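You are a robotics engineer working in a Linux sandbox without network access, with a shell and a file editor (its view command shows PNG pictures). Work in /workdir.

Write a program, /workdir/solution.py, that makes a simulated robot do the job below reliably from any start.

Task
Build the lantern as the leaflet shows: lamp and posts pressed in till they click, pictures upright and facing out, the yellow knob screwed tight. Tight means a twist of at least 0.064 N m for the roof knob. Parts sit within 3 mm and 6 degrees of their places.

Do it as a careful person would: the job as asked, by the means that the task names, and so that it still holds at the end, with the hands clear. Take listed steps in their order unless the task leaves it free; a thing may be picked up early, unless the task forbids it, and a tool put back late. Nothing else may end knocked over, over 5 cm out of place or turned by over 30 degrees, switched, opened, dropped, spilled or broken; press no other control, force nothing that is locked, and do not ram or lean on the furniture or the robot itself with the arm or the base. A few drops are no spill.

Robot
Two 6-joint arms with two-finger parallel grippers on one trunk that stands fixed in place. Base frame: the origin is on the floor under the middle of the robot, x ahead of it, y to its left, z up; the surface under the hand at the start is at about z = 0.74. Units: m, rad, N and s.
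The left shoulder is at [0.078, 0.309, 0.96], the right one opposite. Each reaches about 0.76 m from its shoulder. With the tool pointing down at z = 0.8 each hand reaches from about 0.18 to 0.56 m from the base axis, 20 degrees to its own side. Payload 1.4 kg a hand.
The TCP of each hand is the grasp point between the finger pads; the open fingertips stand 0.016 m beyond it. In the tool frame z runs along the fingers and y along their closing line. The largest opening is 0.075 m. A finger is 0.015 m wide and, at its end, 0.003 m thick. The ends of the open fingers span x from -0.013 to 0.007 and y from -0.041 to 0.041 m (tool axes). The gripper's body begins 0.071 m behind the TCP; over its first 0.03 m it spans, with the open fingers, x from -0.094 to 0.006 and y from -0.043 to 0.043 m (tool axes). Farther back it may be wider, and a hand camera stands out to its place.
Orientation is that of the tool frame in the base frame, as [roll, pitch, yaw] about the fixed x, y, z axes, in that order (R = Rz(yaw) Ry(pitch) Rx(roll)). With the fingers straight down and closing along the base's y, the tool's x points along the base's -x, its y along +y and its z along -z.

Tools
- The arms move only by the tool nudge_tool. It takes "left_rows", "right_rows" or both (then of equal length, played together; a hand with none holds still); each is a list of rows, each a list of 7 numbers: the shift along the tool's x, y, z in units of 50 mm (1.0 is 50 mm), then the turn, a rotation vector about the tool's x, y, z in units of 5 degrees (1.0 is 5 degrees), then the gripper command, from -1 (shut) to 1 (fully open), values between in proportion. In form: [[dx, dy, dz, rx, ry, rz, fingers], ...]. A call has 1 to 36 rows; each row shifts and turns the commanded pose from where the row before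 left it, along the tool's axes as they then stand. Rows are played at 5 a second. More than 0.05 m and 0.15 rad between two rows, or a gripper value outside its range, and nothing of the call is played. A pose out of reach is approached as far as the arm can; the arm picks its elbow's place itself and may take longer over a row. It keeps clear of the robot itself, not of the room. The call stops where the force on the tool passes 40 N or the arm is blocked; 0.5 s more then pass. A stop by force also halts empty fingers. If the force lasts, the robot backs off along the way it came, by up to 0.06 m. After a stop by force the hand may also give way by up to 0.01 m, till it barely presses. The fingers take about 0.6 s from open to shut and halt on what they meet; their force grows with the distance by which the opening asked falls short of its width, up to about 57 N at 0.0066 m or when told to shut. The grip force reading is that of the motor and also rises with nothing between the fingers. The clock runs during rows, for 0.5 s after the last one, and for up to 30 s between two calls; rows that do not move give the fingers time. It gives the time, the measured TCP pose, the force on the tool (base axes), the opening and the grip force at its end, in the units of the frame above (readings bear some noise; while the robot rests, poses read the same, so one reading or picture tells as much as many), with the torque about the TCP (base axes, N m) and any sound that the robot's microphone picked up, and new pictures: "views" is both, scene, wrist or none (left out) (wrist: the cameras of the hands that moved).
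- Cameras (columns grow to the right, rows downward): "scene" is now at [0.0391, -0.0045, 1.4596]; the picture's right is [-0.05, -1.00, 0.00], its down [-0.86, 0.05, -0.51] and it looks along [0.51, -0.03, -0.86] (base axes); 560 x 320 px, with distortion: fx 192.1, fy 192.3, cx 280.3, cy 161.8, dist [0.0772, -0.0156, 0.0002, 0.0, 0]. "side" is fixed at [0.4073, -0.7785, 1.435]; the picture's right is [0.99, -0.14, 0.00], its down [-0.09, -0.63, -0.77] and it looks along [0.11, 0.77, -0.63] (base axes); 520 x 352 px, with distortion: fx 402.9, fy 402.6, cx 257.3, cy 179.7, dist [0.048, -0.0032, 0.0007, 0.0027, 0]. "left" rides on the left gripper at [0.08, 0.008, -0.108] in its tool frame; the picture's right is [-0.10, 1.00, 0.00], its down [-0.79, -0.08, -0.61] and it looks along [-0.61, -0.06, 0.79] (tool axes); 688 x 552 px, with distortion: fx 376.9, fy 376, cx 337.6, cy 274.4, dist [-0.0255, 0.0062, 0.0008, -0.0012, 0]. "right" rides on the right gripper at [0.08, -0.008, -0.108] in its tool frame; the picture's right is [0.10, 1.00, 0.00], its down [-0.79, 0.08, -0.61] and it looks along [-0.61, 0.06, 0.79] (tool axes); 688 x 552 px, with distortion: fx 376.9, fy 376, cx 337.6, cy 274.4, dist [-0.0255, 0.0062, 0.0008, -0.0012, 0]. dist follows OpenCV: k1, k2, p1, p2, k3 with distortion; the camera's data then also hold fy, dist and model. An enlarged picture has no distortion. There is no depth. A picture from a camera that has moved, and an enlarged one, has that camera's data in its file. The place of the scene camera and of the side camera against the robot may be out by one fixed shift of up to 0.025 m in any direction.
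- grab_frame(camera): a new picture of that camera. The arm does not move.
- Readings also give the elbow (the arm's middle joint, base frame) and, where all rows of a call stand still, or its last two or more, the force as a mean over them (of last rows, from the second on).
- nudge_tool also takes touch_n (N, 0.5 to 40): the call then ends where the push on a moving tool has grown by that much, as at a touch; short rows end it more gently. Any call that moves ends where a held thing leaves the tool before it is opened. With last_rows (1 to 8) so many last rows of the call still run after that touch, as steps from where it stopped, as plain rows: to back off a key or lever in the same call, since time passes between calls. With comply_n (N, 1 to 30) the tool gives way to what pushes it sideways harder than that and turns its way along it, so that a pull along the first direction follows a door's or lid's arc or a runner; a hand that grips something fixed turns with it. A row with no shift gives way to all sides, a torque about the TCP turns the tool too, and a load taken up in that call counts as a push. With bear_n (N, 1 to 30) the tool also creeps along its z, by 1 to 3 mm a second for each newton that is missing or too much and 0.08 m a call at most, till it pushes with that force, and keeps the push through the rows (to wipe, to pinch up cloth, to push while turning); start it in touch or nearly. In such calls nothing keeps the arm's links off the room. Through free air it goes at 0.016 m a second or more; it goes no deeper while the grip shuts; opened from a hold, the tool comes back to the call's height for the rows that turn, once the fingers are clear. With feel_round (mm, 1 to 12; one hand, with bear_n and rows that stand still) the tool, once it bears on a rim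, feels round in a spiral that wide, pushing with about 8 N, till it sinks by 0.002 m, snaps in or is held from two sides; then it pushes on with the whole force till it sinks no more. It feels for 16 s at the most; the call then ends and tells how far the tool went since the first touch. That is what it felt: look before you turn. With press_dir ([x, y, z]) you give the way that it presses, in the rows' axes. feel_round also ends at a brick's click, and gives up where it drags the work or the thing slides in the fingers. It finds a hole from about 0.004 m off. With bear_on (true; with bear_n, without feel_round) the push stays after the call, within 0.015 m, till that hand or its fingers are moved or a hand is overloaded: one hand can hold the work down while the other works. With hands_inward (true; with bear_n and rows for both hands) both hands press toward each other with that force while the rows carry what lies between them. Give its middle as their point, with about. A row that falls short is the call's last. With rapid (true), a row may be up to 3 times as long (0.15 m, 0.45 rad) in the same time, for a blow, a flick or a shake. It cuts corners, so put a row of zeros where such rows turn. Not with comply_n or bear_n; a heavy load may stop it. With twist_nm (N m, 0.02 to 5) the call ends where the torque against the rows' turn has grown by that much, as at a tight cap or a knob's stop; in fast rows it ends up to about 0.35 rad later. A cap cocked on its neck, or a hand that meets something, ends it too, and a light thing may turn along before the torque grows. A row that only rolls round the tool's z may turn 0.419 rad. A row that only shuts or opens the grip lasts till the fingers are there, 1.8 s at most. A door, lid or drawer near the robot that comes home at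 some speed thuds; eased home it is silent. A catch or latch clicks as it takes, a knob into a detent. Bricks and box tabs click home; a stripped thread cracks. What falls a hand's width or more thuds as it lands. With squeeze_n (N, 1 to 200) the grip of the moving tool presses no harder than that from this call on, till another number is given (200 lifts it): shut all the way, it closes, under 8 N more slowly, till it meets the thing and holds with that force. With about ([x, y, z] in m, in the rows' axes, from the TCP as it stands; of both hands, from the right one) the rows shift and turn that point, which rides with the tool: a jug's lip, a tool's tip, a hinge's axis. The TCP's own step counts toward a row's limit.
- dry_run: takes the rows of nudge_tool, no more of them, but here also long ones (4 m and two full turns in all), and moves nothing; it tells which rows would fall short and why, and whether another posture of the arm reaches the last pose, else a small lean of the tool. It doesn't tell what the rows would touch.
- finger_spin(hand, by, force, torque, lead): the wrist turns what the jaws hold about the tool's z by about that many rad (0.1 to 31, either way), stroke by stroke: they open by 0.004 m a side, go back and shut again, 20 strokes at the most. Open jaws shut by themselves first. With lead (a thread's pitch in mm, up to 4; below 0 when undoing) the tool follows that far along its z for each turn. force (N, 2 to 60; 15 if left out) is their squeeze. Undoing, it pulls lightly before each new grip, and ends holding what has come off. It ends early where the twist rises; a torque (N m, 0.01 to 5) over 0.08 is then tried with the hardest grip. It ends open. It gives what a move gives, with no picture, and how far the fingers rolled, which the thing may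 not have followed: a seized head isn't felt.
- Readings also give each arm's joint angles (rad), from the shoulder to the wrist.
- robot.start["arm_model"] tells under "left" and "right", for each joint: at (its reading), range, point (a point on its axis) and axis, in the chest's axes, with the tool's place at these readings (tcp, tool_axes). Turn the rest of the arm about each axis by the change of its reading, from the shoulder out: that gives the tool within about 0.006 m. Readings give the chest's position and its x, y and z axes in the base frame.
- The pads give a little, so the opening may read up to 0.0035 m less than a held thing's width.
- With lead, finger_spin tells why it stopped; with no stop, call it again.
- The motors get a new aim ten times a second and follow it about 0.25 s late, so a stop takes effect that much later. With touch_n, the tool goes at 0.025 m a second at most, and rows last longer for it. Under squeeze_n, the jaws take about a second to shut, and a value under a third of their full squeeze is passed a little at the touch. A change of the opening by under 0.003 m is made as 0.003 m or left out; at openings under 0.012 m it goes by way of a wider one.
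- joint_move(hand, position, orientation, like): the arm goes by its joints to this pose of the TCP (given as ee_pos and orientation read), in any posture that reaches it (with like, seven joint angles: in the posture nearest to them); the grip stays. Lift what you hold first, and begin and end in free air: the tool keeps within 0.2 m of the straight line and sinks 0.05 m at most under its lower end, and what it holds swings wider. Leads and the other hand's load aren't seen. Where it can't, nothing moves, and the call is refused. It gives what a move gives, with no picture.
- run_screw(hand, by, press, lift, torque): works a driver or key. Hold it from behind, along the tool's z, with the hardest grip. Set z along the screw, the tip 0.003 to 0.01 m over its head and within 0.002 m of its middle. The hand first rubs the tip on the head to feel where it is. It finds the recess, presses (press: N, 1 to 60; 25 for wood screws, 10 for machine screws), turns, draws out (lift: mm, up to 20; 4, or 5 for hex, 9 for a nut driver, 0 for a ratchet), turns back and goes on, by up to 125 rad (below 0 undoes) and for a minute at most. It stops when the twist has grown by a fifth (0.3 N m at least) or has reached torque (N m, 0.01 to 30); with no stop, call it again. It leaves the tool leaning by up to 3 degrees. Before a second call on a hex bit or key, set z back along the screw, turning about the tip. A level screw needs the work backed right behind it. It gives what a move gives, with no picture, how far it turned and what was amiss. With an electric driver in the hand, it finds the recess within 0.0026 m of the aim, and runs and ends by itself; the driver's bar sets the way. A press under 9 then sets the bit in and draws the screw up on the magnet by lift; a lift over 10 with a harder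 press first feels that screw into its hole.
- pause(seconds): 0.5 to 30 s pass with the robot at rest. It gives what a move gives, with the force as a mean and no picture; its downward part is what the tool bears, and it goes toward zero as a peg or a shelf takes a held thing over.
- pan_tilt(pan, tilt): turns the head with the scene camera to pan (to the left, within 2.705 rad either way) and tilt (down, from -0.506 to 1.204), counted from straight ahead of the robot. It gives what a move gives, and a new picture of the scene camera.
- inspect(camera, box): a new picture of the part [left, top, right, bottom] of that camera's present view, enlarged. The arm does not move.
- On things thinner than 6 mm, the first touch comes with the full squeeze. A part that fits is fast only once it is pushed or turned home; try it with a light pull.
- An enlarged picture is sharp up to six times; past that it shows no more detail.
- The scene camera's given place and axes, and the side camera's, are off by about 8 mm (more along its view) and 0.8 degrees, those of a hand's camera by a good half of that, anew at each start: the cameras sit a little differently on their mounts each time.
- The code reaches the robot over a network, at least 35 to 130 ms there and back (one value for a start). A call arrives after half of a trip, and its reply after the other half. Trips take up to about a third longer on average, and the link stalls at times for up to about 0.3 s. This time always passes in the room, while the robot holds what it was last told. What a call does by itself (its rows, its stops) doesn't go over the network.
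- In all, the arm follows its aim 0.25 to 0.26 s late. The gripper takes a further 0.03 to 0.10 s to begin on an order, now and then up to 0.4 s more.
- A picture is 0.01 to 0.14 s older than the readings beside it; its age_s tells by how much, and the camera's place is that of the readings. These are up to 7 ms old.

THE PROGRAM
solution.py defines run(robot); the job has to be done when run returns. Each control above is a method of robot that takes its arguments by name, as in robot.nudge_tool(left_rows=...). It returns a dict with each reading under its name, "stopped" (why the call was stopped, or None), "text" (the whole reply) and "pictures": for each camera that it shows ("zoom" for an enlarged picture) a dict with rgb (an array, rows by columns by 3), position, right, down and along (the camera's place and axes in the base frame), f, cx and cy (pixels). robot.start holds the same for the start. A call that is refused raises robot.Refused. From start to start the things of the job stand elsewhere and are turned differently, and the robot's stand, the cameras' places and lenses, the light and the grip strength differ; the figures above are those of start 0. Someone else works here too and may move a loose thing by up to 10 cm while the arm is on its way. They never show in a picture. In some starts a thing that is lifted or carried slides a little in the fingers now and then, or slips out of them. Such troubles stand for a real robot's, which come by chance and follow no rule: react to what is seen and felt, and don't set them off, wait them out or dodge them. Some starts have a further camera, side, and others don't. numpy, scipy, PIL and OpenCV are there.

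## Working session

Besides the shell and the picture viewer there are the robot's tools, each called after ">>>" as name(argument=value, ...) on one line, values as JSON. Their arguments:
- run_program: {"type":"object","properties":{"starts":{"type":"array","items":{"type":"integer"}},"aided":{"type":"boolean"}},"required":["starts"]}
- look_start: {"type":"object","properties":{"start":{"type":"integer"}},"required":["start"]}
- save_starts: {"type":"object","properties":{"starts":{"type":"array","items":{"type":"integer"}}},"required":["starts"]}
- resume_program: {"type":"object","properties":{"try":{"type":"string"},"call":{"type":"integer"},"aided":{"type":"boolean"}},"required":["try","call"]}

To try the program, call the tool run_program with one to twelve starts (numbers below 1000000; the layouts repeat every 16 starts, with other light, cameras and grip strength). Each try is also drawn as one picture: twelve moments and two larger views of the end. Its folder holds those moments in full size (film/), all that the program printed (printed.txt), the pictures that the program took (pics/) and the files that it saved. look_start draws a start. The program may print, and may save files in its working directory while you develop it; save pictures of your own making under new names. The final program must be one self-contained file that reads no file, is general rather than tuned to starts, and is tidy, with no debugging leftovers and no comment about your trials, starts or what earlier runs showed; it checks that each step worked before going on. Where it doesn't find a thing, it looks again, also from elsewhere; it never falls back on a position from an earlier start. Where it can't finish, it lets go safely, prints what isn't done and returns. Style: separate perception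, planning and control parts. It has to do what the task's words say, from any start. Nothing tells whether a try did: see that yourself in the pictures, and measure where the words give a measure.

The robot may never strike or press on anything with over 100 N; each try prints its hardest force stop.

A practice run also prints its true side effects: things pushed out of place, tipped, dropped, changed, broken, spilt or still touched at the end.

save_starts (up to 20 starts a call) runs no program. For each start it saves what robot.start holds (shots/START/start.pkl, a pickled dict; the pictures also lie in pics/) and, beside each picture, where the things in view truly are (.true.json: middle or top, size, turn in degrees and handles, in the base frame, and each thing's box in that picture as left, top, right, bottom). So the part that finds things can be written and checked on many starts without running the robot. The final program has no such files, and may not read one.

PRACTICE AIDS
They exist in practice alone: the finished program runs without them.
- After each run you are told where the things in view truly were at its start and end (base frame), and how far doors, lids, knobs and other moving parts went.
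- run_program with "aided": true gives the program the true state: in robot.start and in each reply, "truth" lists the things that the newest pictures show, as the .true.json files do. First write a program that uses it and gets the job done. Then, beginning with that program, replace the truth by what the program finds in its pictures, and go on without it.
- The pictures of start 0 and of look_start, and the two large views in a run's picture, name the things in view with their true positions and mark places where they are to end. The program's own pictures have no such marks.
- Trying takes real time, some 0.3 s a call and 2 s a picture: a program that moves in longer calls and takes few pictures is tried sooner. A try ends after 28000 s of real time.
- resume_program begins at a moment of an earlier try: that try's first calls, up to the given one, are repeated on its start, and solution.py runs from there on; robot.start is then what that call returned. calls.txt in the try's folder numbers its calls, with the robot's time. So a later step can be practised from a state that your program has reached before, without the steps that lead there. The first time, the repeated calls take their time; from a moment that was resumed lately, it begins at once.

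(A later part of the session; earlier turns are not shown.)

```bash
cd /workdir && cat src/a_geom.py src/a_kin.py src/b_shapes.py src/c_parts.py
```

```text
"""Builds the picture lantern: lamp, posts, panels, roof and knob, in the leaflet's order."""
import re
from contextlib import suppress
from dataclasses import dataclass, replace
from functools import lru_cache, partial
from itertools import product, repeat

import cv2
import numpy as np
from scipy.spatial import ConvexHull
from scipy.spatial.transform import Rotation

EX, EY, EZ = np.eye(3)
DEG = np.pi / 180
MM = 1e-3


# ---------------------------------------------------------------- geometry

def unit(v):
    v = np.asarray(v, float)
    return v / np.maximum(np.linalg.norm(v, axis=-1, keepdims=True), 1e-12)


def norm(v):
    return float(np.linalg.norm(v))


def wrap(angle, period=2 * np.pi):
    return (angle + period / 2) % period - period / 2


def rot(vector):
    return cv2.Rodrigues(np.asarray(vector, float))[0]


def rotvec(R):
    return Rotation.from_matrix(R[:3, :3]).as_rotvec()


def pose(p=(0, 0, 0), R=None):
    T = np.eye(4)
    T[:3, 3] = p
    if R is not None:
        T[:3, :3] = R[:3, :3]
    return T


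def turn(vector):
    return pose(R=rot(vector))


def inv(T):
    return pose(-T[:3, :3].T @ T[:3, 3], T[:3, :3].T)


def apply(T, points):
    return np.asarray(points, float) @ T[:3, :3].T + T[:3, 3]


def twist(T):
    """Shift and rotation vector of a pose, as six numbers."""
    return np.r_[T[:3, 3], rotvec(T)]


def untwist(x):
    return pose(x[:3], rot(x[3:]))


def raised(T, height):
    return pose(EZ * height) @ T


def adjoint(T):
    A = np.kron(np.eye(2), T[:3, :3])
    A[:3, 3:] = cross(T[:3, 3], T[:3, :3])
    return A


def spread(mm, degrees):
    """Standard deviations of a twist; each argument is one number or one for each axis."""
    return np.r_[np.ones(3) * mm * MM, np.ones(3) * degrees * DEG]


def blend(A, B, s):
    return A @ untwist(s * twist(inv(A) @ B))


def yaw_of(T):
    return float(np.arctan2(T[1, 0], T[0, 0]))


def tilt_of(T):
    return float(np.arccos(np.clip(T[2, 2], -1, 1)))


def cross(a, b):
    return np.array([a[1] * b[2] - a[2] * b[1], a[2] * b[0] - a[0] * b[2], a[0] * b[1] - a[1] * b[0]])


def angle_about(axis, a, b):
    """The turn about the axis that takes direction a to direction b."""
    return float(np.arctan2(axis @ cross(a, b), a @ b - (a @ axis) * (b @ axis)))


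class Chain:
    """Kinematics of one arm: a turning foot, three parallel hinges and a two-joint wrist."""

    def __init__(self, model, chest):
        live = [k for k, (low, high) in enumerate(model['range']) if high > low]
        self.at, self.range = np.array(model['at'])[live], np.array(model['range'])[live]
        self.point = apply(chest, np.array(model['point'])[live])
        self.axis = unit(np.array(model['axis'])[live]) @ chest[:3, :3].T
        self.tool = chest @ pose(model['tcp'], Rotation.from_matrix(np.array(model['tool_axes']).T).as_matrix())
        self.wrist = self.point[5] + self.axis[5] * ((self.point[4] - self.point[5]) @ self.axis[5])
        self.wrist_in_tool = apply(inv(self.tool), self.wrist)
        self.roll_in_tool = self.tool[:3, :3].T @ self.axis[5]
        self.upper, self.fore = self.point[2] - self.point[1], self.point[3] - self.point[2]
        self.foot = self.point[0]

    def links(self, q):
        """Tool pose, joint points and joint axes at these angles."""
        R, p, points, axes = np.eye(3), np.zeros(3), [], []
        for point, axis, angle in zip(self.point, self.axis, q - self.at):
            points.append(R @ point + p)
            axes.append(R @ axis)
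            R = R @ rot(axis * angle)
            p = points[-1] - R @ point
        return pose(p, R) @ self.tool, np.array(points), np.array(axes)

    def forward(self, q):
        return self.links(q)[0]

    def jacobian(self, q, point=None):
        T, points, axes = self.links(q)
        lever = (T[:3, 3] if point is None else point) - points
        return np.vstack([cross(axes.T, lever.T), axes.T])

    def inverse(self, T):
        """Joint angles with the elbow up, or None beyond the arm's length."""
        wrist, roll = apply(T, self.wrist_in_tool), T[:3, :3] @ self.roll_in_tool
        swing = angle_about(self.axis[0], self.wrist - self.foot, wrist - self.foot)
        R = rot(self.axis[0] * swing)
        hinge = R @ self.axis[1]
        bend = unit(cross(hinge, roll)) * np.sign(cross(self.axis[1], self.axis[5]) @ self.axis[4])
        pitch = angle_about(hinge, R @ self.axis[4], bend)
        hand = rot(hinge * pitch) @ R
        span = wrist - hand @ (self.wrist - self.point[3]) - self.foot - R @ (self.point[1] - self.foot)
        a, b, c = norm(self.upper), norm(self.fore), norm(span)
        if not abs(a - b) < c < a + b:
            return None
        upper = rot(-hinge * np.arccos((a * a + c * c - b * b) / (2 * a * c))) @ span * a / c
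        lift = angle_about(hinge, R @ self.upper, upper)
        fore = angle_about(hinge, R @ self.fore, span - upper)
        side = angle_about(bend, hand @ self.axis[5], roll)
        spin = angle_about(roll, rot(bend * side) @ hand @ self.tool[:3, 0], T[:3, 0])
        middle = self.range.mean(1)
        return middle + wrap(self.at + [swing, lift, fore - lift, pitch - fore, side, spin] - middle)

    def room(self, q):
        """Least angle by which a joint is short of its end, or the elbow of being stretched."""
        crook = q[2] - self.at[2] + angle_about(self.axis[1], self.upper, self.fore)
        return float(min((q - self.range[:, 0]).min(), (self.range[:, 1] - q).min(), 0.6 * (crook - 0.25)))


# ---------------------------------------------------------------- shapes

def block(x, y, z):
    """Corners of a box in mm; a single number is a width about zero."""
    spans = [(-v / 2, v / 2) if np.isscalar(v) else v for v in (x, y, z)]
    return [(a, b, c) for a in spans[0] for b in spans[1] for c in spans[2]]


def rounded(corners, radius):
    """Points of a box with rounded edges."""
    signs = np.sign(corners - np.mean(corners, axis=0))
    return np.vstack([corners + signs * radius * (unit(way) - 1) for way in product((0, 1), repeat=3) if any(way)])


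def lathe(profile, sides=48):
    """Points of a turned body in mm, from (radius, height) pairs."""
    angles = np.arange(sides) * 2 * np.pi / sides
    return [(r * np.cos(a), r * np.sin(a), z) for r, z in profile for a in angles]


class Solid:
    """A convex body of one paint, with its faces and edges."""

    def __init__(self, corners_mm, paint=None):
        self.corners = np.array(corners_mm, float) * MM
        self.paint = paint
        hull = ConvexHull(self.corners)
        self.planes = np.unique(hull.equations.round(7), axis=0)
        self.triangles = self.corners[hull.simplices]
        self.middle = self.corners.mean(0)
        self.radius = np.linalg.norm(self.corners - self.middle, axis=1).max()
        self.edges = []
        normals = hull.equations[:, :3]
        for i, others in enumerate(hull.neighbors):
            for k, j in enumerate(others):
                if i < j and normals[i] @ normals[j] < 1 - 1e-7:
                    a, b = self.corners[np.delete(hull.simplices[i], k)]
                    self.edges.append((a, b, normals[i], normals[j]))

    def distance(self, points):
        """Signed distance to the nearest face's plane: below zero inside."""
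        return (points @ self.planes[:, :3].T + self.planes[:, 3]).max(-1)

    def hides(self, eye, points, grow):
        """Which of the points lie behind this body as seen from the eye."""
        a = self.planes[:, :3] @ eye + self.planes[:, 3] - grow
        b = points @ self.planes[:, :3].T + self.planes[:, 3] - grow
        t = a / np.where(abs(a - b) < 1e-12, 1e-12, a - b)
        enter = np.where(a > 0, np.where(b > 0, 2.0, t), 0.0).max(1)
        leave = np.where((a <= 0) & (b > 0), t, 1.0).min(1)
        return enter < leave


class Shape:
    """Convex bodies and square holes, with sample points along their edges."""

    def __init__(self, solids, holes=(), spacing=2 * MM, roughness=0.15 * MM, crease=55 * DEG):
        self.solids, self.roughness = solids, roughness
        self.corners = np.vstack([s.corners for s in solids])
        self.middle = (self.corners.min(0) + self.corners.max(0)) / 2
        self.radius = np.linalg.norm(self.corners - self.middle, axis=1).max()
        edges = [e + (s.paint,) for s in solids if s.paint for e in s.edges]
        for x, y, z, width in holes:
            for n in (EX, EY, -EX, -EY):
                middle = (np.array([x, y, z]) - n * width / 2) * MM
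                half = np.cross(EZ, n) * width / 2 * MM
                edges.append((middle - half, middle + half, EZ, n, 'hole'))
        samples, paints = [], []
        for a, b, n1, n2, paint in edges:
            length = norm(b - a)
            count = max(int(length / spacing), min(4, int(length / (1.3 * MM))), 1)
            if length < 2.6 * MM:
                count = 1
            for s in (np.arange(count) + 1) / (count + 1):
                samples.append((a + s * (b - a), unit(b - a), n1, n2))
                paints.append(paint)
        samples = np.array(samples).reshape(-1, 4, 3)
        self.points, self.tangents, self.first, self.second = samples.transpose(1, 0, 2)
        self.paints = np.array(paints)
        self.sharp = (self.first * self.second).sum(1) < np.cos(crease)

    def skin(self, spacing):
        """Points spread over the surface, corners included."""
        points = [self.corners]
        for solid in self.solids:
            for triangle in solid.triangles:
                n = int(np.ptp(triangle, axis=0).max() / spacing) + 1
                points.append(np.array([(i, j, n - i - j) for i in range(n + 1) for j in range(n + 1 - i)])
                              @ triangle / n)
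        points = np.vstack(points)
        first = np.unique((points / spacing).round(), axis=0, return_index=True)[1]
        return np.unique(np.vstack([self.corners, points[first]]), axis=0)

    def distance(self, points):
        return np.min([solid.distance(points) for solid in self.solids], axis=0)

    def hides(self, T, points, grow):
        """Which points (camera frame) this shape covers when it stands at T."""
        back = inv(T)
        eye, local = back[:3, 3], apply(back, points)
        hidden = np.zeros(len(points), bool)
        rays = unit(local - eye)
        for solid in self.solids:
            miss = np.linalg.norm(np.cross(rays, solid.middle - eye), axis=1)
            near = ~hidden & (miss < solid.radius + 2 * abs(grow))
            if near.any():
                hidden[near] = solid.hides(eye, local[near], grow)
        return hidden

    def visible_edges(self, T):
        """Indices of the samples in sight at T, and which lie on the outline."""
        sight = unit(inv(T)[:3, 3] - self.points)
        a, b = (self.first * sight).sum(1), (self.second * sight).sum(1)
        hole = self.paints == 'hole'
        outline = np.where(hole, a > 0, a * b < 0)
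        crease = self.sharp & (np.minimum(a, b) > 0.03)
        index = np.flatnonzero(outline | crease)
        lifted = self.points[index] + 0.05 * MM * unit(self.first + self.second)[index]
        index = index[~self.hides(T, apply(T, lifted), -0.02 * MM)]
        return index, outline[index]


# ---------------------------------------------------------------- the kit and the hand (mm)

TABLE = 0.74
CORNER = 42
POST_HEIGHT = 92
SKIRT = 8
BOSS = 54.3
QUARTERS = [turn(EZ * k * 90 * DEG) for k in range(4)]


def at(x, y, z):
    return pose(np.array([x, y, z]) * MM)


def lying(height, middle, slope=0):
    return at(0, 0, height) @ turn(EY * (90 + slope) * DEG) @ at(0, 0, -middle)


def moved(corners, shift=(0, 0, 0), mirror=(1, 1, 1)):
    return (np.array(corners) + shift) * mirror


@dataclass(eq=False)
class Kind:
    """What all things of one sort have in common."""
    name: str
    shape: Shape
    bulk: list              # convex bodies to keep clear of
    rests: list             # the ways it lies on the table
    sides: int = 1          # turns about its z that leave it looking the same
    slots: tuple = ()       # where it holds other things
    width: float = 0        # across the grip
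    floor: float = 0        # how far down its z the fingers reach
    bite: float = 0         # how far below its axis they reach while it lies
    depth: float = 0        # how far it goes into its seat
    started: float = 3      # how far in it is once it stands by itself
    tilt: float = 0         # the handiest tilt of the hand, in degrees
    weight: float = 0       # in N, where it is enough to bend the arm
    ends: tuple = ()        # for a grip along its axis: both faces' z, and how far past the axis the fingers reach

    def __post_init__(self):
        self.paints = [self.shape.solids[0].paint]
        self.bulk = Shape([Solid(corners) for corners in self.bulk])
        self.skin = self.bulk.skin(7 * MM)
        feet = self.bulk.corners[self.bulk.corners[:, 2] == self.bulk.corners[:, 2].min()]
        self.feet = feet if self.sides <= 4 else feet.mean(0, keepdims=True)
        self.spins = [turn(EZ * k * 2 * np.pi / self.sides) for k in range(self.sides)]


def post_shape():
    top = POST_HEIGHT
    ribs = [moved(block((1.85, 8), (1.85, 8), (0, top - 3)) + block((3.35, 8), (3.35, 8), (0, top)), mirror=(a, b, 1))
            for a in (-1, 1) for b in (-1, 1)]
    core = block(8.3, 8.3, (0, top - 3)) + block(6.1, 6.1, (0, top))
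    peg = block(10, 10, (-10.7, 0)) + block(7.4, 7.4, (-12, 0))
    return Shape([Solid(corners, 'red') for corners in ribs + [core, peg]])


def roof_shape():
    walls = [moved(wall, mirror=(a, a, 1)) for a in (-1, 1)
             for wall in (block((52, 55.8), 111.6, (0, SKIRT)), block(111.6, (52, 55.8), (0, SKIRT)))]
    teal = [block(131.5, 131.5, (SKIRT, 10.55)), block(26, 26, (38, BOSS))] + walls
    return Shape([Solid(corners, 'teal') for corners in teal] + [Solid(corners) for corners in ROOF_SLOPES]
                 + [Solid(lathe([(4, BOSS), (4, 63.5), (3, 65.3)], 24), 'grey')], spacing=3 * MM)


def rack_kind(name, plate, bar, height, slots=(), holes=()):
    """A grey bar on a plate that is screwed to the table."""
    shape = Shape([Solid(block(*plate, (0, 3)), 'grey'), Solid(block(*bar, (3, height)), 'grey')], holes, 4 * MM)
    return Kind(name, shape, [block(*plate, (0, 6)), block(*np.add(bar, 2), (0, height + 1))], [np.eye(4)], 2, slots)


ROOF_SLOPES = [block(a, a, (9, low)) + block(b, b, (9, high))
               for a, low, b, high in ((129, 10.4, 90, 15), (90, 15, 58, 24), (58, 24, 26, 38))]
SHEET = block((0, 3), 420, (0, 1)) + block((143, 146), 420, (264, 265))

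BASE = Kind('base', Shape([Solid(block(111.6, 111.6, (-14, 0)), 'brown'),
                           Solid(rounded(block(121.8, 121.8, (-24.2, -13.8)), 2.2), 'brown')],
                          [(0, 0, 0, 12.7)] + [(a * CORNER, b * CORNER, 0, 10.7) for a in (-1, 1) for b in (-1, 1)],
                          4 * MM),
            [block(112, 112, (-26, 0)) + block(122, 122, (-26, -14))], [at(0, 0, 26)], 4, weight=4.5)
LAMP = Kind('lamp', Shape([Solid(lathe([(18.2, 0), (19, 0.8), (19, 17.2), (18.2, 18)]), 'pale'),
                           Solid(block(12, 12, (-7.8, 0)) + block(9.6, 9.6, (-9, 0)), 'black'),
                           Solid(lathe([(7.5, 18), (8, 26), (5.5, 35), (1, 43)], 12))]),
            [lathe([(19, 0), (19, 18)], 12), block(12, 12, (-9, 42))],
            [lying(18.2, 9), at(0, 0, 9), lying(17.8, 9, -56), lying(20.3, 9, 35)], 4,
            width=38, floor=3.5, bite=8, depth=9, ends=(0, 18, -10.5))
POST = Kind('post', post_shape(), [block(16, 16, (0, POST_HEIGHT)), block(10, 10, (-12, 0))],
            [lying(8, 40), at(0, 0, 12)], 4, width=16, floor=68, bite=4, depth=12, tilt=-20)
PANEL = Kind('panel', Shape([Solid(block(75, 3, (3, 90)) + block(69, 3, (0, 3)), 'pale')]), [block(75, 3, (0, 90))],
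             [at(0, 45, 1.5) @ turn(EX * 90 * DEG), np.eye(4)], 2, width=3, floor=60, depth=POST_HEIGHT, tilt=-10)
ROOF = Kind('roof', roof_shape(), ROOF_SLOPES + [block(132, 132, (SKIRT, 11)), block(112, 112, (0, SKIRT)),
                                                 block(26, 26, (38, BOSS)), block(8, 8, (BOSS, 65))], [np.eye(4)], 4,
            width=26, floor=41, depth=SKIRT, tilt=-20, weight=1.5)
KNOB = Kind('knob', Shape([Solid(lathe([(13, 0), (13, 13.9), (5.5, 18.6)]), 'yellow'),
                           Solid(lathe([(5, 18.6), (8.4, 22.6), (8.4, 26.6), (1, 35.5)]), 'yellow')],
                          roughness=0.4 * MM, crease=33 * DEG),
            [lathe([(13, 0), (13, 13), (8, 26), (1, 34)], 12)], [lying(12.3, 12), lying(12.4, 12, 19), np.eye(4)], 12,
            width=25.4, floor=3, bite=7.5, depth=11, started=1.7, ends=(0, 34, 6))
POST_RACK = rack_kind('post rack', (42, 208), (28, 184), 18, [at(0, y, 18) for y in (-75, -25, 25, 75)])
PANEL_RACK = rack_kind('panel rack', (90, 228), (76, 204), 17,
                       [at(x, y, 4) @ QUARTERS[1] for x in (-30, 30) for y in (-55, 55)])
STAND = rack_kind('stand', (44, 60), (28, 28), 13, holes=[(0, 0, 13, 14)])
LEAFLET = Kind('leaflet', Shape([Solid(SHEET, 'pale')], spacing=10 * MM), [SHEET + block((0, 195), 420, (0, 1))],
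               [at(-73, 0, 0)])


def laden(kind, riders, yaw):
    """A thing with others (kind and pose) riding on it, turned by about yaw, as one thing to look for."""
    parts = [Solid(apply(T, rider.bulk.solids[0].corners) / MM, rider.paints[0]) for rider, T in riders]
    shape = Shape(parts + kind.shape.solids, spacing=4 * MM)
    whole = Kind(kind.name, shape, [shape.corners / MM], [turn(EZ * (yaw - np.pi / kind.sides)) @ kind.rests[0]],
                 kind.sides)
    whole.paints = {solid.paint for solid in shape.solids} - {'grey', None}
    return whole


# Sections of a finger: z, x of its sloping edge, y of its inner and outer face.
FINGER_SECTIONS = [(14.1, -4.3, -0.1, 2.8), (2.1, -17.5, 0.3, 4.8), (-12.9, -29.7, 0.9, 7.5),
                   (-23.9, -38.5, 1.4, 12.1), (-33.9, -46.7, 1.7, 16.2), (-41.9, -57.7, 2.1, 19.6),
                   (-50, -94, 2, 24), (-64, -94, 2, 26)]
FINGER_END = np.array([(6.5, 0, 15), (-4.5, 0, 15)]) * MM
PAD = np.array([-2, 0, 4]) * MM
PALM = Shape([Solid(block((-94, 10), 100, (-85, -57))), Solid(moved(lathe([(34, -200), (34, -85)], 10), (-44, 0, 0)))])
CAMERA_MOUNT = Shape([Solid(moved(block(28, 44, 28), (86, 0, -116))), Solid(block((-14, 80), 30, (-142, -124)))])
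LINKS = [Shape([Solid(lathe([(radius, -radius), (radius, length + radius)], 10))])
         for radius, length in ((50, 264), (45, 252), (40, 84))]


@lru_cache(None)
def fingers(opening):
    """Both fingers at an opening given in mm."""
    solids = []
    for side in (-1, 1):
        rings = [[(x, side * (opening / 2 + y), z) for x in (back, 6.6) for y in (inner, outer)]
                 for z, back, inner, outer in FINGER_SECTIONS]
        solids += [Solid(a + b, 'dark' if b[0][2] > -45 else None) for a, b in zip(rings, rings[1:])]
    for solid in solids:
        solid.edges = [e for e in solid.edges if e[0][2] != e[1][2] or e[0][2] > 14 * MM]
    return Shape(solids, spacing=1.5 * MM)


@lru_cache(None)
def hand_skin(opening):
    return np.vstack([fingers(opening).skin(9 * MM), PALM.skin(16 * MM), CAMERA_MOUNT.skin(14 * MM)])
```

```bash
cd /workdir && cat src/h_arm.py
```

```text
# ---------------------------------------------------------------- control

STIFFNESS = np.array([80, 80, 80, 9, 9, 9.0])
RUN_UP = np.array([10, 10, 10, 10, 0, 0]) * 1e-3
HINGES = np.array([0, 1, 1, 1, 0, 0])
GRAIN = np.repeat([1e-4, 1e-3], 3)
WIDEST = 75


class Friction:
    """How far each joint's aim has to lead the joint: a bias, and a band that turns with its way."""

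    SCATTER = np.array([1, 2, 2.5, 3, 3, 3]) * 1e-3

    def __init__(self):
        self.values = np.c_[np.zeros(6), np.array([4, 12, 6, 7, 9, 7]) * 1e-3]
        self.P = np.tile(np.diag([0.01, 0.004]) ** 2, (6, 1, 1))

    def lead(self, way):
        return self.values[:, 0] + way * self.values[:, 1]

    def learn(self, way, lead, travel):
        h = np.c_[np.ones(6), way]
        Ph = np.einsum('jab,jb->ja', self.P, h) * (way != 0)[:, None]
        gain = Ph / ((Ph * h).sum(1) + self.SCATTER ** 2)[:, None]
        self.values = np.clip(self.values + gain * (lead - self.lead(way))[:, None], (-0.02, 0), 0.02)
        self.P -= gain[:, :, None] * Ph[:, None, :]
        self.P += np.diag([0.001 + 0.003 * min(travel / 0.3, 1), 0.0003]) ** 2 * (way != 0)[:, None, None]


class Arm:
    """Moves one hand to true poses, leading its soft joints by what they lag."""

    def __init__(self, robot, world, hand):
        self.robot, self.world, self.hand = robot, world, hand
        self.side, self.chain = hand.side, hand.chain
        self.friction = Friction()
        self.way = np.zeros(6)
        self.grip, self.shut_width = 1.0, 0.0
        self.aim = self.part = None

    def sense(self, reply):
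        """Takes in the readings; joint angles and tool pose together are finer than either."""
        q = np.delete(reply[self.side + '_joint angles'], 2)
        R = Rotation.from_euler('xyz', reply[self.side + '_orientation']).as_matrix()
        T = self.chain.forward(q)
        weight = np.repeat([4.0, 0.6], 3)
        miss = np.r_[reply[self.side + '_ee_pos'] - T[:3, 3], rotvec(R @ T[:3, :3].T)] * weight
        rows = self.chain.jacobian(q) * weight[:, None]
        q = q + np.linalg.solve(rows.T @ rows + np.eye(6), rows.T @ miss)
        self.hand.arrive(q, self.way.copy(), reply[self.side + '_width'])
        for sound in re.findall('snap|click|pop', str(reply.get('heard'))) if self.part else ():
            self.part.clicked = sound != 'pop'
            self.part.fitted &= self.part.clicked

    def take_over(self, reply):
        """Commands the pose that the hand is in, so that later rows start from a known aim."""
        self.sense(reply)
        self.aim = self.chain.forward(self.hand.q + self.friction.lead(0))
        angles = Rotation.from_matrix(self.aim[:3, :3]).as_euler('xyz')
        with suppress(self.robot.Refused):
            self.sense(self.robot.joint_move(hand=self.side, position=self.aim[:3, 3].tolist(),
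                                             orientation=angles.tolist()))

    def send(self, aims, **options):
        """Plays these commanded poses, in rows as fine as the robot takes them; returns the last reply."""
        steps = []
        for a, b in zip([self.aim] + aims, aims):
            n = int(max(norm(part) for part in (twist(inv(a) @ b) / spread(48, 8)).reshape(2, 3))) + 1
            steps += [blend(a, b, (k + 1) / n) for k in range(n)]
        for first in range(0, len(steps), 36):
            rows, aim = [], self.aim
            for step in steps[first:first + 36]:
                row = (twist(inv(aim) @ step) / GRAIN).round() * GRAIN
                rows.append((row / spread(50, 5)).tolist() + [self.grip])
                aim = aim @ untwist(row)
            reply = self.robot.nudge_tool(**{self.side + '_rows': rows}, **options)
            self.aim = aim
            self.sense(reply)
            if reply['stopped'] or 'out of reach' in reply['text']:
                self.take_over(reply)
                raise Setback('the %s arm was stopped: %s' % (self.side, reply['stopped'] or 'out of reach'))

    def ease(self, aim):
        self.hand.bear(1)
        self.send([blend(self.aim, aim, s) for s in (0.3, 0.7, 0.93, 1)])

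    def lag(self):
        aim = self.chain.inverse(self.aim)
        return self.friction.lead(self.way) if aim is None else aim - self.hand.q

    def weight(self):
        return sum(thing.kind.weight for thing in self.world.with_riders(self.hand))

    def burden(self, q, press=0.0):
        """The lead that bears the weight of what the hand carries, and presses down with a force."""
        return (self.weight() - press) * self.chain.jacobian(q)[2] / STIFFNESS

    def lead(self, q, moving, press=0.0):
        aim = q + self.friction.lead(self.way * moving) + self.burden(q, press)
        return self.chain.forward(np.clip(aim, self.chain.range[:, 0] + 0.01, self.chain.range[:, 1] - 0.01))

    def glide(self, postures, free=True, press=0.0, **options):
        """Moves through these postures, one for each row; in free air it learns the lag."""
        last = self.hand.q
        travel = abs(np.array(postures) - last).max(0)
        aims = []
        for q in postures:
            self.way = np.clip(self.way + (q - last) / 0.002, -1, 1)
            aims.append(self.lead(q, travel > 0, press))
            last = q
        self.hand.bear(self.weight() / 6 if free else 1)
        self.send(aims + aims[-1:], **options)
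        if free:
            if norm(self.chain.forward(last)[:3, 3] - self.chain.forward(self.hand.q)[:3, 3]) > 0.04:
                self.relax()
                raise Setback('the %s arm met something' % self.side)
            self.friction.learn(self.way * (travel > 0), self.lag() - self.burden(last), travel.max())

    def follow(self, *legs, pace=1.0, free=True):
        """Moves through each leg's postures, easing in and out."""
        postures = [self.hand.q]
        for leg in legs:
            path = np.vstack([np.linspace(a, b, 6) for a, b in zip(postures[-1:] + leg, leg)])
            tools = [self.chain.forward(q) for q in path]
            steps = np.array([twist(inv(a) @ b) / spread(30, 6) for a, b in zip(tools, tools[1:])])
            run = np.r_[0, np.linalg.norm(steps.reshape(-1, 2, 3), axis=2).max(1).cumsum()] / pace
            postures += [np.array([np.interp(run[-1] * s * s * (3 - 2 * s), run, joint) for joint in path.T])
                         for s in np.linspace(0, 1, int(1.4 * run[-1]) + 4)[1:]]
        self.glide(postures[1:], free)

    def posture(self, T):
        q = self.hand.inverse(T)
        if q is None or self.chain.room(q) < -0.01:
            raise Setback('out of the %s arm\'s reach' % self.side)
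        return q

    def straight(self, start, goal):
        n = int(distance_between(start, goal) / 0.008) + 1
        return [self.posture(blend(start, goal, (k + 1) / n)) for k in range(n)]

    def line(self, T, **how):
        self.follow(self.straight(self.hand.T, T), **how)

    def rise(self, height):
        """Goes straight up, as far as the arm allows."""
        space = Space(self.world, self.hand)
        while height > 5 * MM and space.room(self.hand.inverse(raised(self.hand.T, height))) < 0:
            height -= 3 * MM
        self.line(raised(self.hand.T, height), pace=0.4)

    def load(self):
        """Points on whatever the hand carries, in its frame."""
        back = inv(self.hand.T)
        return np.vstack([np.zeros((0, 3))] + [apply(back @ thing.T, thing.kind.skin)
                                               for thing in self.world.with_riders(self.hand)])

    def travel(self, q, margin=15 * MM):
        space = Space(self.world, self.hand, self.world.with_riders(self.hand))
        self.follow(space.route(self.hand.q, q, self.hand.width / MM, self.load(), margin))

    def upward(self, T):
        """How the joints turn for each metre that the tool rises from T."""
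        return (self.posture(T) - self.posture(raised(T, -MM))) / MM * HINGES

    def settle(self, T, tolerance, point=PAD, tries=6):
        """Comes down to T until this point of the tool stands true: always alike, so that friction repeats."""
        up = self.upward(T) * 10 * MM
        up = np.copysign(np.maximum(abs(up), RUN_UP), up + 0.0)
        weight = np.repeat([1.0, 0.02], 3)
        for attempt in range(tries):
            here = self.hand.T
            miss = np.r_[apply(T, point) - apply(here, point), rotvec(T @ inv(here))]
            askew = attempt < 3 and norm(miss[3:] * (1, 1, 1.4)) > 0.8 * DEG + 10 * tolerance
            if askew or norm(miss[:2]) > 5 * MM or abs(miss[2]) > 15 * MM:
                goal = self.posture(T)
            elif norm(miss[:3] * (1, 1, 0.4)) > tolerance:
                rows = self.hand.jacobian(point) * weight[:, None] * (RUN_UP > 0)
                goal = self.hand.q + np.linalg.lstsq(rows, miss * weight, rcond=None)[0] * (RUN_UP > 0)
            else:
                return
            self.glide([(self.hand.q + goal + up) / 2] + [goal + up * s * s for s in np.linspace(1, 0, 11)])

    def sink(self, depth):
        """Goes on down slowly from where it settled."""
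        aim, step = self.hand.q + self.lag(), self.upward(self.hand.T)
        self.hand.bear(1)
        self.send([self.chain.forward(aim - step * s) for s in np.linspace(0, depth, int(abs(depth) / MM) + 3)[1:]])

    def push(self, force, point):
        """Presses down at a point of the tool, whatever the joints' friction takes."""
        self.ease(self.lead(self.hand.q - force * self.hand.jacobian(point)[2] / STIFFNESS, HINGES))

    def wiggle(self, T, point):
        """Bears down while a point of the tool circles and rocks about its place at T."""
        pivot = pose(apply(T, point))
        sways = [spread(3, 4) * np.sin(a / 4) * (np.cos(a), np.sin(a), 0, 0, 0, np.sin(1.5 * a))
                 for a in np.linspace(0, 4 * np.pi, 33)]
        self.glide([self.posture(pivot @ untwist(sway) @ inv(pivot) @ T) for sway in sways], free=False, press=5.0)

    def turn(self, tools, torque):
        """Turns a screw cap through these tool poses, bearing on it, till it resists that hard; tells how far."""
        start = self.hand.T
        try:
            self.glide([self.posture(T) for T in tools], free=False, press=3.0, twist_nm=torque)
        except Setback as stop:
            if 'torque' not in str(stop):
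                raise
        return norm(rotvec(inv(start) @ self.hand.T))

    def relax(self):
        """Stops pressing on anything."""
        self.ease(self.chain.forward(self.hand.q + self.friction.lead(0)))

    def open(self, mm):
        grip = 2 * min(mm, WIDEST) / WIDEST - 1
        if grip != self.grip:
            self.grip = grip
            self.send([self.aim] * 2)

    def close(self, *forces):
        """Shuts with each of these forces in turn; tells the opening in mm."""
        self.grip = -1.0
        for force in forces:
            self.send([self.aim] * 2, squeeze_n=force)
        self.shut_width = self.hand.width
        return self.hand.width / MM

    def holds(self):
        return self.grip == -1 and self.hand.width > 0.55 * self.shut_width

    def withdraw(self):
        """Parks without knowing the room: in and up first, then round to the side."""
        bearing = np.arctan2(*(self.hand.T[:3, 3] - self.chain.foot)[1::-1])
        self.follow([self.posture(parking(self.hand, bearing))], [self.posture(parking(self.hand))])

    def parked(self):
        return distance_between(self.hand.T, parking(self.hand)) < 0.04

    def park(self):
        if not self.parked():
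            self.travel(self.posture(parking(self.hand)))
```

```bash
cd /workdir && sed -n 1,260p src/i_task.py
```

```text
# ---------------------------------------------------------------- the job

GENTLE, FIRM = 20, 200
TIGHT = 0.15


class Builder:
    """Carries out the leaflet's steps, checking each before the next."""

    def __init__(self, robot):
        self.robot = robot
        self.move = self.origin = None
        self.forget()

    def forget(self):
        self.world = World(self.robot.start)
        self.eyes = Eyes(self.robot, self.world)
        self.planner = Planner(self.world)
        self.arms = {hand: Arm(self.robot, self.world, hand) for hand in self.world.hands.values()}

    # ---- getting to know the table

    def survey(self):
        """Finds the kit and learns the arms' errors from its large parts, which have to stay put meanwhile."""
        self.forget()
        world, eyes = self.world, self.eyes
        for arm in self.arms.values():
            arm.take_over(self.robot.pause(seconds=0.5))
            arm.withdraw()
        view = eyes.mount_head()
        for thing in (world.leaflet, world.roof, world.base, world.post_rack, world.panel_rack, world.stand,
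                      world.lamp, world.knob):
            eyes.find(view, thing)
        eyes.map_table(view)
        marks = [thing for thing in (world.base, world.roof) if thing.known]
        if not marks:
            raise Setback('the kit is not in sight')
        for arm in self.arms.values():
            self.calibrate(arm, marks)
            if any(eyes.look('scene', [mark])[0] is False for mark in marks):
                raise Setback('a part was moved while the arms were being checked')

    def calibrate(self, arm, marks):
        """Looks at the marks with a hand's camera, from unlike postures."""
        hand, mounted = arm.hand, self.eyes.mount_wrist(arm.side)
        nearest = min(marks, key=lambda thing: norm(thing.middle - hand.chain.foot))
        visited = []
        for margin in (60, 45, 35, 30):
            mark = nearest if len(visited) % 2 else marks[0]
            postures = self.planner.viewpoints(hand, mark.middle, margin * MM)
            if postures:
                visited.append(max(postures, key=lambda q: min([norm(q - old) for old in visited],
                                                               default=-norm(q - hand.q))))
                arm.travel(visited[-1], 0.8 * margin * MM)
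                mounted = mounted or self.eyes.mount_wrist(arm.side)
                view = self.eyes.picture(arm.side)
                for thing in [mark] + [other for other in marks if other is not mark]:
                    self.eyes.measure(view, thing)
        arm.park()

    def take_stock(self):
        world = self.world
        for thing in (world.base, world.roof, world.post_rack, world.panel_rack, world.lamp, world.knob):
            if not thing.known:
                self.locate(thing)
        self.eyes.find_pictures(world.panels)
        self.planner.choose_site()

    def park(self, but=None):
        for arm in self.arms.values():
            if arm is not but:
                arm.park()

    def spot(self, thing):
        """Checks with the head's camera that a thing is where it was, and else looks over the table for it."""
        if not thing.known or self.eyes.look('scene', [thing])[0] is False:
            self.park()
            thing.known = self.in_berth(thing) or self.eyes.find(self.eyes.picture('scene'), thing)
        return thing.known

    def in_berth(self, part):
        """Whether a lost part has fallen into a seat or slot that it was over."""
        last = part.frame()
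        for holder, seats in berths(self.world, part):
            fitting = Fitting(part, holder, seats, last.T)
            if fitting.aside() < 12 * MM:
                fitting.assume(0, spread((1, 1, 5), 3))
                if self.eyes.look('scene', [part])[0]:
                    return True
                part.put(last)
        return False

    def locate(self, thing):
        if not self.spot(thing):
            self.search(thing)

    def review(self, but=None):
        """Checks on the loose things, which someone else may have moved."""
        for thing in self.world.loose:
            if thing.parent is None and thing is not but:
                self.spot(thing)

    def search(self, thing):
        """Looks with the hands' cameras, first where the head's camera doesn't see bare table."""
        world, eyes = self.world, self.eyes
        reach = np.min([np.linalg.norm((SPOTS - hand.chain.foot)[..., :2], axis=2) for hand in self.arms], axis=0)
        free = np.all([reach < 0.62, eyes.inset(SPOTS) > 0.01, (np.indices(reach.shape) % 2).all(0)]
                      + [flat_distance(SPOTS, other) > 0.01 for other in world.known()], axis=0)
        spots, chance = SPOTS[free] + EZ * 15 * MM, np.where(eyes.wooden(eyes.picture('scene')), 0.03, 1.0)[free]
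        nearness = np.exp(-((spots[:, None] - spots) ** 2).sum(-1) / 0.08 ** 2)
        for _ in range(8):
            focus = (nearness @ chance).argmax()
            hand = self.planner.nearest_hand(spots[focus])
            mount = world.cameras[hand.side].local
            sights = [(q, eyes.in_sight(hand.side, hand.forward(q) @ mount, spots, 15 * MM)[1])
                      for q in self.planner.viewpoints(hand, spots[focus], 25 * MM)]
            if sights:
                q, seen = max(sights, key=lambda sight: (chance * nearness[focus] ** 0.3)[sight[1]].sum())
                self.park(but=self.arms[hand])
                self.arms[hand].open(WIDEST)
                self.arms[hand].travel(q, 20 * MM)
                if eyes.find(eyes.picture(hand.side), thing):
                    return self.park()
                chance[seen] *= 0.1
            chance *= 1 - 0.5 * nearness[focus]
        raise Setback('the %s is nowhere to be seen' % thing.kind.name)

    def study_peg(self, lamp):
        """Finds how the loose lamp's square peg is turned: by a look, or by the edge that the lamp leans on."""
        if is_upright(lamp.T) and tilt_of(lamp.T) > 0.2:
            axis = lamp.T[:3, 2]
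            return lamp.put(lamp.frame() @ turn(EZ * angle_about(axis, lamp.T[:3, 1], cross(EZ, axis))))
        arm = self.arms[self.planner.nearest_hand(lamp.middle)]
        self.park(but=arm)
        for _ in range(2):
            if (q := self.planner.peg_view(arm.hand, lamp)) is None:
                return
            arm.open(WIDEST)
            arm.travel(q)
            lamp.loosen(spread(0, (0, 0, 30)), lamp.T)
            self.confirm(arm, lamp)
            if not self.eyes.reverse_lamp(arm.side, lamp):
                return

    def confirm(self, arm, thing):
        """Measures a thing from close by; if it isn't there, the plan for it has to be made anew."""
        if self.sight(arm.side, [thing])[0] is False and not thing.fitted:
            thing.known = thing.parent is None and self.eyes.find(self.eyes.picture(arm.side), thing)
            raise Setback('the %s is not where it was' % thing.kind.name)

    # ---- handling parts

    def reach_for(self, thing, move):
        """Brings the open fingers round a part, aiming by close looks at it; returns the arm."""
        arm, grasp = self.arms[move.hand], move.grasp
        relative = inv(footing(thing.T)) @ grasp.tool
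        self.park(but=arm)
        arm.open(grasp.width + grasp.gape)
        arm.travel(arm.posture(raised(grasp.tool, APPROACH)))
        arm.part = thing
        self.confirm(arm, thing)
        arm.settle(raised(footing(thing.T) @ relative, APPROACH - 10 * MM), 2.5 * MM)
        arm.line(raised(footing(thing.T) @ relative, 10 * MM), pace=0.3)
        arm.settle(footing(thing.T) @ relative, 1.3 * MM)
        self.eyes.look(arm.side, [thing])
        arm.settle(footing(thing.T) @ relative, 1.3 * MM)
        return arm

    def pick(self, thing, move):
        """Takes hold of a part; returns the arm."""
        arm = self.reach_for(thing, move)
        self.move, self.origin = move, thing.T
        if not -min(5, move.grasp.width / 2) < arm.close(GENTLE, FIRM) - move.grasp.width < 4:
            arm.open(max(move.grasp.width, arm.hand.width / MM) + move.grasp.gape)
            thing.known = thing.fitted
            raise Setback('the grip on the %s failed' % thing.kind.name)
        thing.attach(arm.hand)
        thing.local = squared_up(thing.kind, thing.local)
        thing.loosen(spread((0.4, 1, 0.4), (2, 1, 2)), arm.hand.T)
        return arm

    def let_go(self, arm, part, gape):
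        """Opens and lifts the hand; returns what was set down."""
        arm.relax()
        arm.open(arm.hand.width / MM + gape)
        lowest = self.world.release(part)
        arm.rise(APPROACH)
        return lowest

    def sight(self, camera, things):
        """Measures things; one that is not just where it is expected is looked for round about."""
        seen = self.eyes.look(camera, things)
        for k, thing in enumerate(things):
            if seen[k] is False and (not thing.fitted or thing.parent in self.arms):
                thing.loosen(spread(4, 4), pose(thing.middle))
                seen[k] = self.eyes.look(camera, [thing], 20 * MM)[0]
        return seen

    def check_hold(self, arm, part, *others):
        """Measures how a part sits in the fingers, and other things with it."""
        if not arm.holds():
            raise Setback('the %s slipped out of the fingers' % part.kind.name)
        part.loosen(spread(0.1, 0.3), arm.hand.T)
        return self.sight(arm.side, [part, *others])

    def put_down(self, arm, part, goal):
        """Sets a held part on the table, or the base that hangs from it."""
        arm.travel(arm.posture(raised(setting(part.kind, goal, part.local), 25 * MM)))
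        self.check_hold(arm, part)
        tool = setting(part.kind, goal, part.local)
        arm.settle(raised(tool, 8 * MM), 3 * MM)
        arm.sink((arm.hand.T - tool)[2, 3] + 2 * MM)
        resting = self.let_go(arm, part, 14)
        resting.loosen(spread(2, 10 if resting is part else 4), pose(resting.middle))
        resting.rest()
        resting.known = self.eyes.look(arm.side, [resting])[0] is not False

    def fetch(self, part, goals, rise=0.0):
        """Picks a part up so that it can go to one of goals(), turning it on the table first if need be.

        A part that did not stand upright and is still held after a setback is laid back and taken anew.
        """
        for _ in range(4):
            fresh = part.parent not in self.arms
            if fresh:
                if part.parent is None or not part.known:
                    self.review(but=part)
                    self.locate(part)
                if part.kind is LAMP and part.parent is None:
                    self.study_peg(part)
                self.pick(part, self.planner.next_move(part, goals(), rise)).rise(APPROACH)
            arm = self.arms[part.parent]
            self.check_hold(arm, part)
            if not self.move.final:
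                self.put_down(arm, part, self.move.goal)
            elif not fresh and tilt_of(self.origin) > 0.2:
                self.put_down(arm, part, self.origin)
            else:
                onward = self.planner.onward(part, goals(), rise, self.move.grasp.width)
                return arm, (onward if np.isfinite(onward.cost) else self.move).goal
        raise Setback('the %s does not come to hand' % part.kind.name)

    def shift(self, part, way):
        """Brings a loose part to a free spot, where it rests in the given way."""
        arm, goal = self.fetch(part, lambda: self.planner.resting_places(part, way))
        self.put_down(arm, part, goal)

    # ---- fitting parts

    def watch(self, arm, fitting):
        """Measures a held part against its seat."""
        part, target = fitting.part, fitting.target
        guides = [post for post in self.world.posts
                  if part.kind is PANEL and norm((post.local - fitting.seat)[:3, 3]) < 1.2 * CORNER * MM]
        if not any(self.check_hold(arm, part, target, *guides)[1:]) and self.sight('scene', [target, part])[0] is False:
            raise Setback('the %s is not where it was' % target.kind.name)

    def watch_after_touch(self, arm, fitting):
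```

```bash
cd /workdir && sed -n 261,502p src/i_task.py
```

```text
        self.world.jostle(0.5, 1)
        fitting.part.loosen(spread(0.3, 1), arm.hand.T)
        self.watch(arm, fitting)

    def insert(self, arm, fitting):
        """Lines a held part up over its seat and starts it in."""
        arm.travel(arm.posture(fitting.tool(fitting.entry + HOVER)))
        for _ in range(4):
            self.watch(arm, fitting)
            for _ in range(5):
                arm.settle(fitting.tool(fitting.entry + 3 * MM), 0.7 * MM, fitting.foot())
                self.watch(arm, fitting)
                if fitting.part.clicked:
                    return
                if fitting.aside() < 1.0 * MM:
                    break
            arm.sink(fitting.height() - fitting.entry + 4 * MM)
            touch = arm.hand.T
            for force in (3, 5):
                if fitting.height() > fitting.entry - 6 * MM:
                    arm.push(force, fitting.foot())
            self.watch_after_touch(arm, fitting)
            if not fitting.entered() and fitting.aside() < 1.8 * MM:
                arm.wiggle(raised(touch, -3 * MM), fitting.foot())
                self.watch_after_touch(arm, fitting)
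            if fitting.entered():
                return
            arm.relax()
            arm.rise(10 * MM)
        raise Setback('the %s does not go in' % fitting.part.kind.name)

    def start_in(self, part):
        """Brings a part to a vacant seat of the lantern and starts it in, unless it stands in one already."""
        target, seats = berths(self.world, part)[0]
        if not part.known:
            self.locate(part)
        fitting = Fitting(part, target, seats, part.T)
        if not fitting.entered():
            self.locate(self.world.base)
            arm, goal = self.fetch(part, lambda: [target.T @ seat for seat in seats], fitting.entry)
            fitting, part.clicked = Fitting(part, target, seats, goal), False
            self.insert(arm, fitting)
        return fitting

    def hold_from_above(self, fitting):
        """Returns an arm that holds a started part so that it can push it home."""
        part = fitting.part
        if part.parent in self.arms and tilt_of(part.local) < 145 * DEG:
            self.leave(fitting)
        return self.arms.get(part.parent) or self.pick(part, self.planner.next_move(part, [part.T]))

    def leave(self, fitting):
        """Lets go of a part in its seat and measures where it has stayed."""
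        part, height = fitting.part, fitting.height()
        arm = self.arms[part.parent]
        self.let_go(arm, part, 12)
        fitting.assume(height, spread((0.7, 0.7, 1.5), 1.5))
        self.world.jostle(1, 1)
        part.known = any(self.sight(camera, [fitting.target, part])[1] for camera in (arm.side, 'scene'))
        if not (part.clicked or fitting.entered()):
            raise Setback('the %s has not stayed in its seat' % part.kind.name)

    def press(self, arm, part):
        """Presses a held part ever harder till it clicks."""
        for force in (6, 12, 17, 22, 26, 30, 34):
            if not part.clicked:
                arm.push(force, apply(part.local, part.kind.feet.mean(0)))

    def plug(self, part):
        """Presses the lamp or a post into a hole of the base."""
        fitting = self.start_in(part)
        arm = self.hold_from_above(fitting)
        with suppress(Setback):
            self.press(arm, part)
        if not part.clicked:
            self.world.mishaps.append(arm.hand.T)
        self.leave(fitting)
        if not (part.clicked or fitting.seated(0.4 * MM)):
            raise Setback('the %s has not clicked' % part.kind.name)
        fitting.assume(0, spread(0.25, 0.4))
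        part.known = part.clicked = part.fitted = True

    def slide_in(self, part):
        """Lowers a panel down its grooves, or the roof over the posts."""
        fitting = self.start_in(part)
        if part.parent in self.arms or not fitting.seated(2 * MM):
            arm = self.hold_from_above(fitting)
            for _ in range(6):
                if fitting.height() > 8 * MM:
                    arm.line(fitting.tool(max(fitting.height() - 45 * MM, 0)), pace=0.15, free=False)
                    self.watch(arm, fitting)
            for force in (3, 5):
                arm.push(force, fitting.foot())
            self.leave(fitting)
        if not fitting.seated(2 * MM):
            raise Setback('the %s is not all the way down' % part.kind.name)
        part.fitted = True

    def screw(self, fitting):
        """Turns the knob down its stud, stroke by stroke, till it is seated and twice refuses a firm twist."""
        knob = fitting.part
        arm = self.reach_for(knob, self.planner.next_move(knob, [knob.T]))
        yaws, home = self.planner.stroke(arm.hand, knob), yaw_of(arm.hand.T)
        heights, refusals, squeeze = [], 0, 15
        while not knob.fitted:
            self.swing(arm, knob, yaws, yaws[0])
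            fitting.assume(fitting.height(), spread((0.2, 0.2, 1), 0.3))
            self.world.jostle(*((2, 3) if fitting.seated(1.5 * MM) else (0.5, 1)))
            knob.known = self.sight(arm.side, [fitting.target, knob])[1] is not False
            heights.append(fitting.height())
            if not knob.known or len(heights) > 5 and heights[-1] > heights[-6] - 0.4 * MM:
                raise Setback('the knob does not go down')
            arm.settle(on_knob(knob, yaws[0]), 1.1 * MM, np.zeros(3))
            arm.close(squeeze)
            refusals = 0 if arm.turn([on_knob(knob, yaw) for yaw in yaws[1:]], TIGHT) > 0.8 else refusals + 1
            knob.fitted = refusals > 1 and fitting.seated(1 * MM)
            if not refusals and fitting.seated(0.5 * MM):
                squeeze += 4
            arm.relax()
        self.swing(arm, knob, yaws, home)
        arm.rise(APPROACH)

    def swing(self, arm, knob, yaws, yaw):
        """Takes the open fingers round the knob to another heading of the stroke."""
        arm.open(KNOB.width + 20)
        now = np.mean(yaws) + wrap(yaw_of(arm.hand.T) - np.mean(yaws))
        headings = np.linspace(now, yaw, int(abs(yaw - now) / 0.12) + 2)
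        arm.glide([arm.posture(raised(on_knob(knob, heading), 2 * MM)) for heading in headings])

    # ---- the leaflet's steps

    def fit_lamp(self):
        if not self.world.lamp.fitted:
            self.plug(self.world.lamp)

    def clear_site(self):
        self.review()
        for part in (self.world.roof, self.world.knob):
            if part.parent in self.arms:
                self.put_down(self.arms[part.parent], part, self.move.goal)
            elif part.known and flat_distance(self.planner.site[:3, 3], part) < SITE_RADIUS:
                self.shift(part, way_of(part))

    def lift_base(self):
        base, lamp = self.world.base, self.world.lamp
        self.fit_lamp()
        self.clear_site()
        self.locate(base)
        goals = [self.planner.site @ spin @ lamp.local for spin in BASE.spins]
        arm = self.pick(lamp, self.planner.next_move(lamp, goals))
        self.press(arm, lamp)
        base.attach(lamp)
        base.loosen(spread(1.5, 2), base.T)
        arm.rise(25 * MM)

    def carry_base(self):
        """Lifts the base by its lamp, which tries the lamp's hold, and sets it where both arms reach over it."""
        base, lamp = self.world.base, self.world.lamp
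        astray = min(distance_between(base.T, self.planner.site @ spin) for spin in BASE.spins)
        if base.parent is None and astray > 20 * MM:
            self.lift_base()
        if base.parent is lamp:
            arm = self.arms[lamp.parent]
            if self.check_hold(arm, lamp, base)[1] is False or not lamp.clicked:
                base.attach(None)
                base.known = lamp.fitted = lamp.clicked = False
                raise Setback('the lamp came out of the base')
            self.put_down(arm, lamp, self.move.goal)
        self.fit_lamp()
        self.clear_site()

    def fit_post(self):
        self.plug(next(post for post in self.world.posts if not post.fitted))

    def fit_panel(self):
        waiting = [panel for panel in self.world.panels if not panel.fitted]
        self.slide_in(min(waiting, key=lambda panel: (panel.parent is self.world.panel_rack, panel.middle[0])))

    def fit_roof(self):
        self.slide_in(self.world.roof)

    def fit_knob(self):
        knob = self.world.knob
        if not knob.known:
            self.locate(knob)
        if not is_upright(knob.T) or knob.parent in self.arms and tilt_of(knob.local) < 160 * DEG:
            self.shift(knob, np.eye(4))
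        fitting = self.start_in(knob)
        if knob.parent in self.arms:
            self.leave(fitting)
        self.screw(fitting)

    def steps(self):
        return ([('looking over the table', self.survey), ('finding the parts', self.take_stock),
                 ('the lamp', self.fit_lamp), ('the base', self.carry_base)]
                + [('post %d' % k, self.fit_post) for k in (1, 2, 3, 4)]
                + [('panel %d' % k, self.fit_panel) for k in (1, 2, 3, 4)]
                + [('the roof', self.fit_roof), ('the knob', self.fit_knob)])

    # ---- when things go wrong

    def recover(self):
        """Takes the strain off the arms, notes what they have lost and lifts them clear."""
        for hand, arm in self.arms.items():
            part = self.world.held_by(hand)
            if part or self.world.cameras and not arm.parked():
                arm.take_over(self.robot.pause(seconds=1.0))
                self.world.mishaps.append(hand.T)
                if part and not arm.holds():
                    self.world.release(part).known, part = False, None
                if not part and arm.grip == -1:
                    arm.open(hand.width / MM + 12)
                if not (part and part.clicked) and hand.T[2, 3] < TABLE + 0.21:
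                    arm.rise(APPROACH)

    def attempt(self, step, tries=8):
        for count in range(tries):
            try:
                if count:
                    self.recover()
                step()
                return True
            except (Setback, self.robot.Refused) as trouble:
                print('Setback:', trouble)
        return False

    def stand_clear(self):
        """Puts back whatever is still held and parks both arms."""
        for hand, arm in self.arms.items():
            if part := self.world.held_by(hand):
                self.put_down(arm, part, self.origin)
        self.park()


def run(robot):
    builder = Builder(robot)
    left = builder.steps()
    while left and builder.attempt(left[0][1]):
        left.pop(0)
    if not builder.attempt(builder.stand_clear):
        left.append(('taking the hands clear', None))
    print('Not done: %s.' % ', '.join(name for name, _ in left) if left else 'The lantern is built.')
```

```bash
cd /workdir && grep -n "squeeze_n" runs/053_start191/calls.txt | cut -c1-200 | sed -n 18,34p; ls runs/053_start191/pics | grep png | sed -n 150,200p | tr '\n' ' '; sed -n 436,475p runs/053_start191/calls.txt | cut -c1-160
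```

```text
491_zoom.png 492_zoom.png 493_zoom.png 497_zoom.png 503_zoom.png 511_scene.png 512_zoom.png 513_zoom.png 514_zoom.png 515_zoom.png 516_zoom.png 518_zoom.png 522_zoom.png 526_zoom.png 528_zoom.png 529_zoom.png 532_zoom.png 533_zoom.png 536_zoom.png 537_zoom.png 543_zoom.png 544_zoom.png 545_zoom.png 550_zoom.png 555_zoom.png 559_zoom.png 561_zoom.png 567_zoom.png 568_zoom.png 569_zoom.png 572_zoom.png 577_zoom.png 581_zoom.png 583_zoom.png 589_zoom.png 590_zoom.png 591_zoom.png 592_zoom.png 597_zoom.png 601_zoom.png 607_zoom.png 609_zoom.png 611_zoom.png 615_zoom.png 619_zoom.png 622_zoom.png 626_zoom.png 629_zoom.png 637_zoom.png 645_zoom.png 654_zoom.png 436 876.9 s nudge_tool
437 878.1 s nudge_tool
438 880.5 s nudge_tool
439 880.5 s inspect
440 880.8 s inspect
441 881.0 s inspect
442 881.1 s inspect
443 881.2 s inspect
444 882.6 s nudge_tool
445 890.4 s nudge_tool
446 892.6 s nudge_tool
447 892.6 s inspect
448 895.9 s nudge_tool
449 897.9 s nudge_tool
450 901.0 s nudge_tool
451 904.2 s nudge_tool
452 904.3 s inspect
453 907.2 s nudge_tool
454 908.1 s nudge_tool
455 909.3 s nudge_tool
456 910.9 s pause
457 911.6 s joint_move
458 914.0 s nudge_tool
459 917.2 s nudge_tool
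460 917.2 s grab_frame
461 917.4 s inspect
462 917.8 s inspect
463 917.9 s inspect
464 918.0 s inspect
465 918.1 s inspect
466 922.3 s nudge_tool
467 922.4 s inspect
468 925.7 s nudge_tool
469 927.6 s nudge_tool
470 930.8 s nudge_tool
471 930.9 s inspect
472 932.7 s nudge_tool
473 933.7 s nudge_tool
474 936.0 s nudge_tool
475 936.1 s inspect
```

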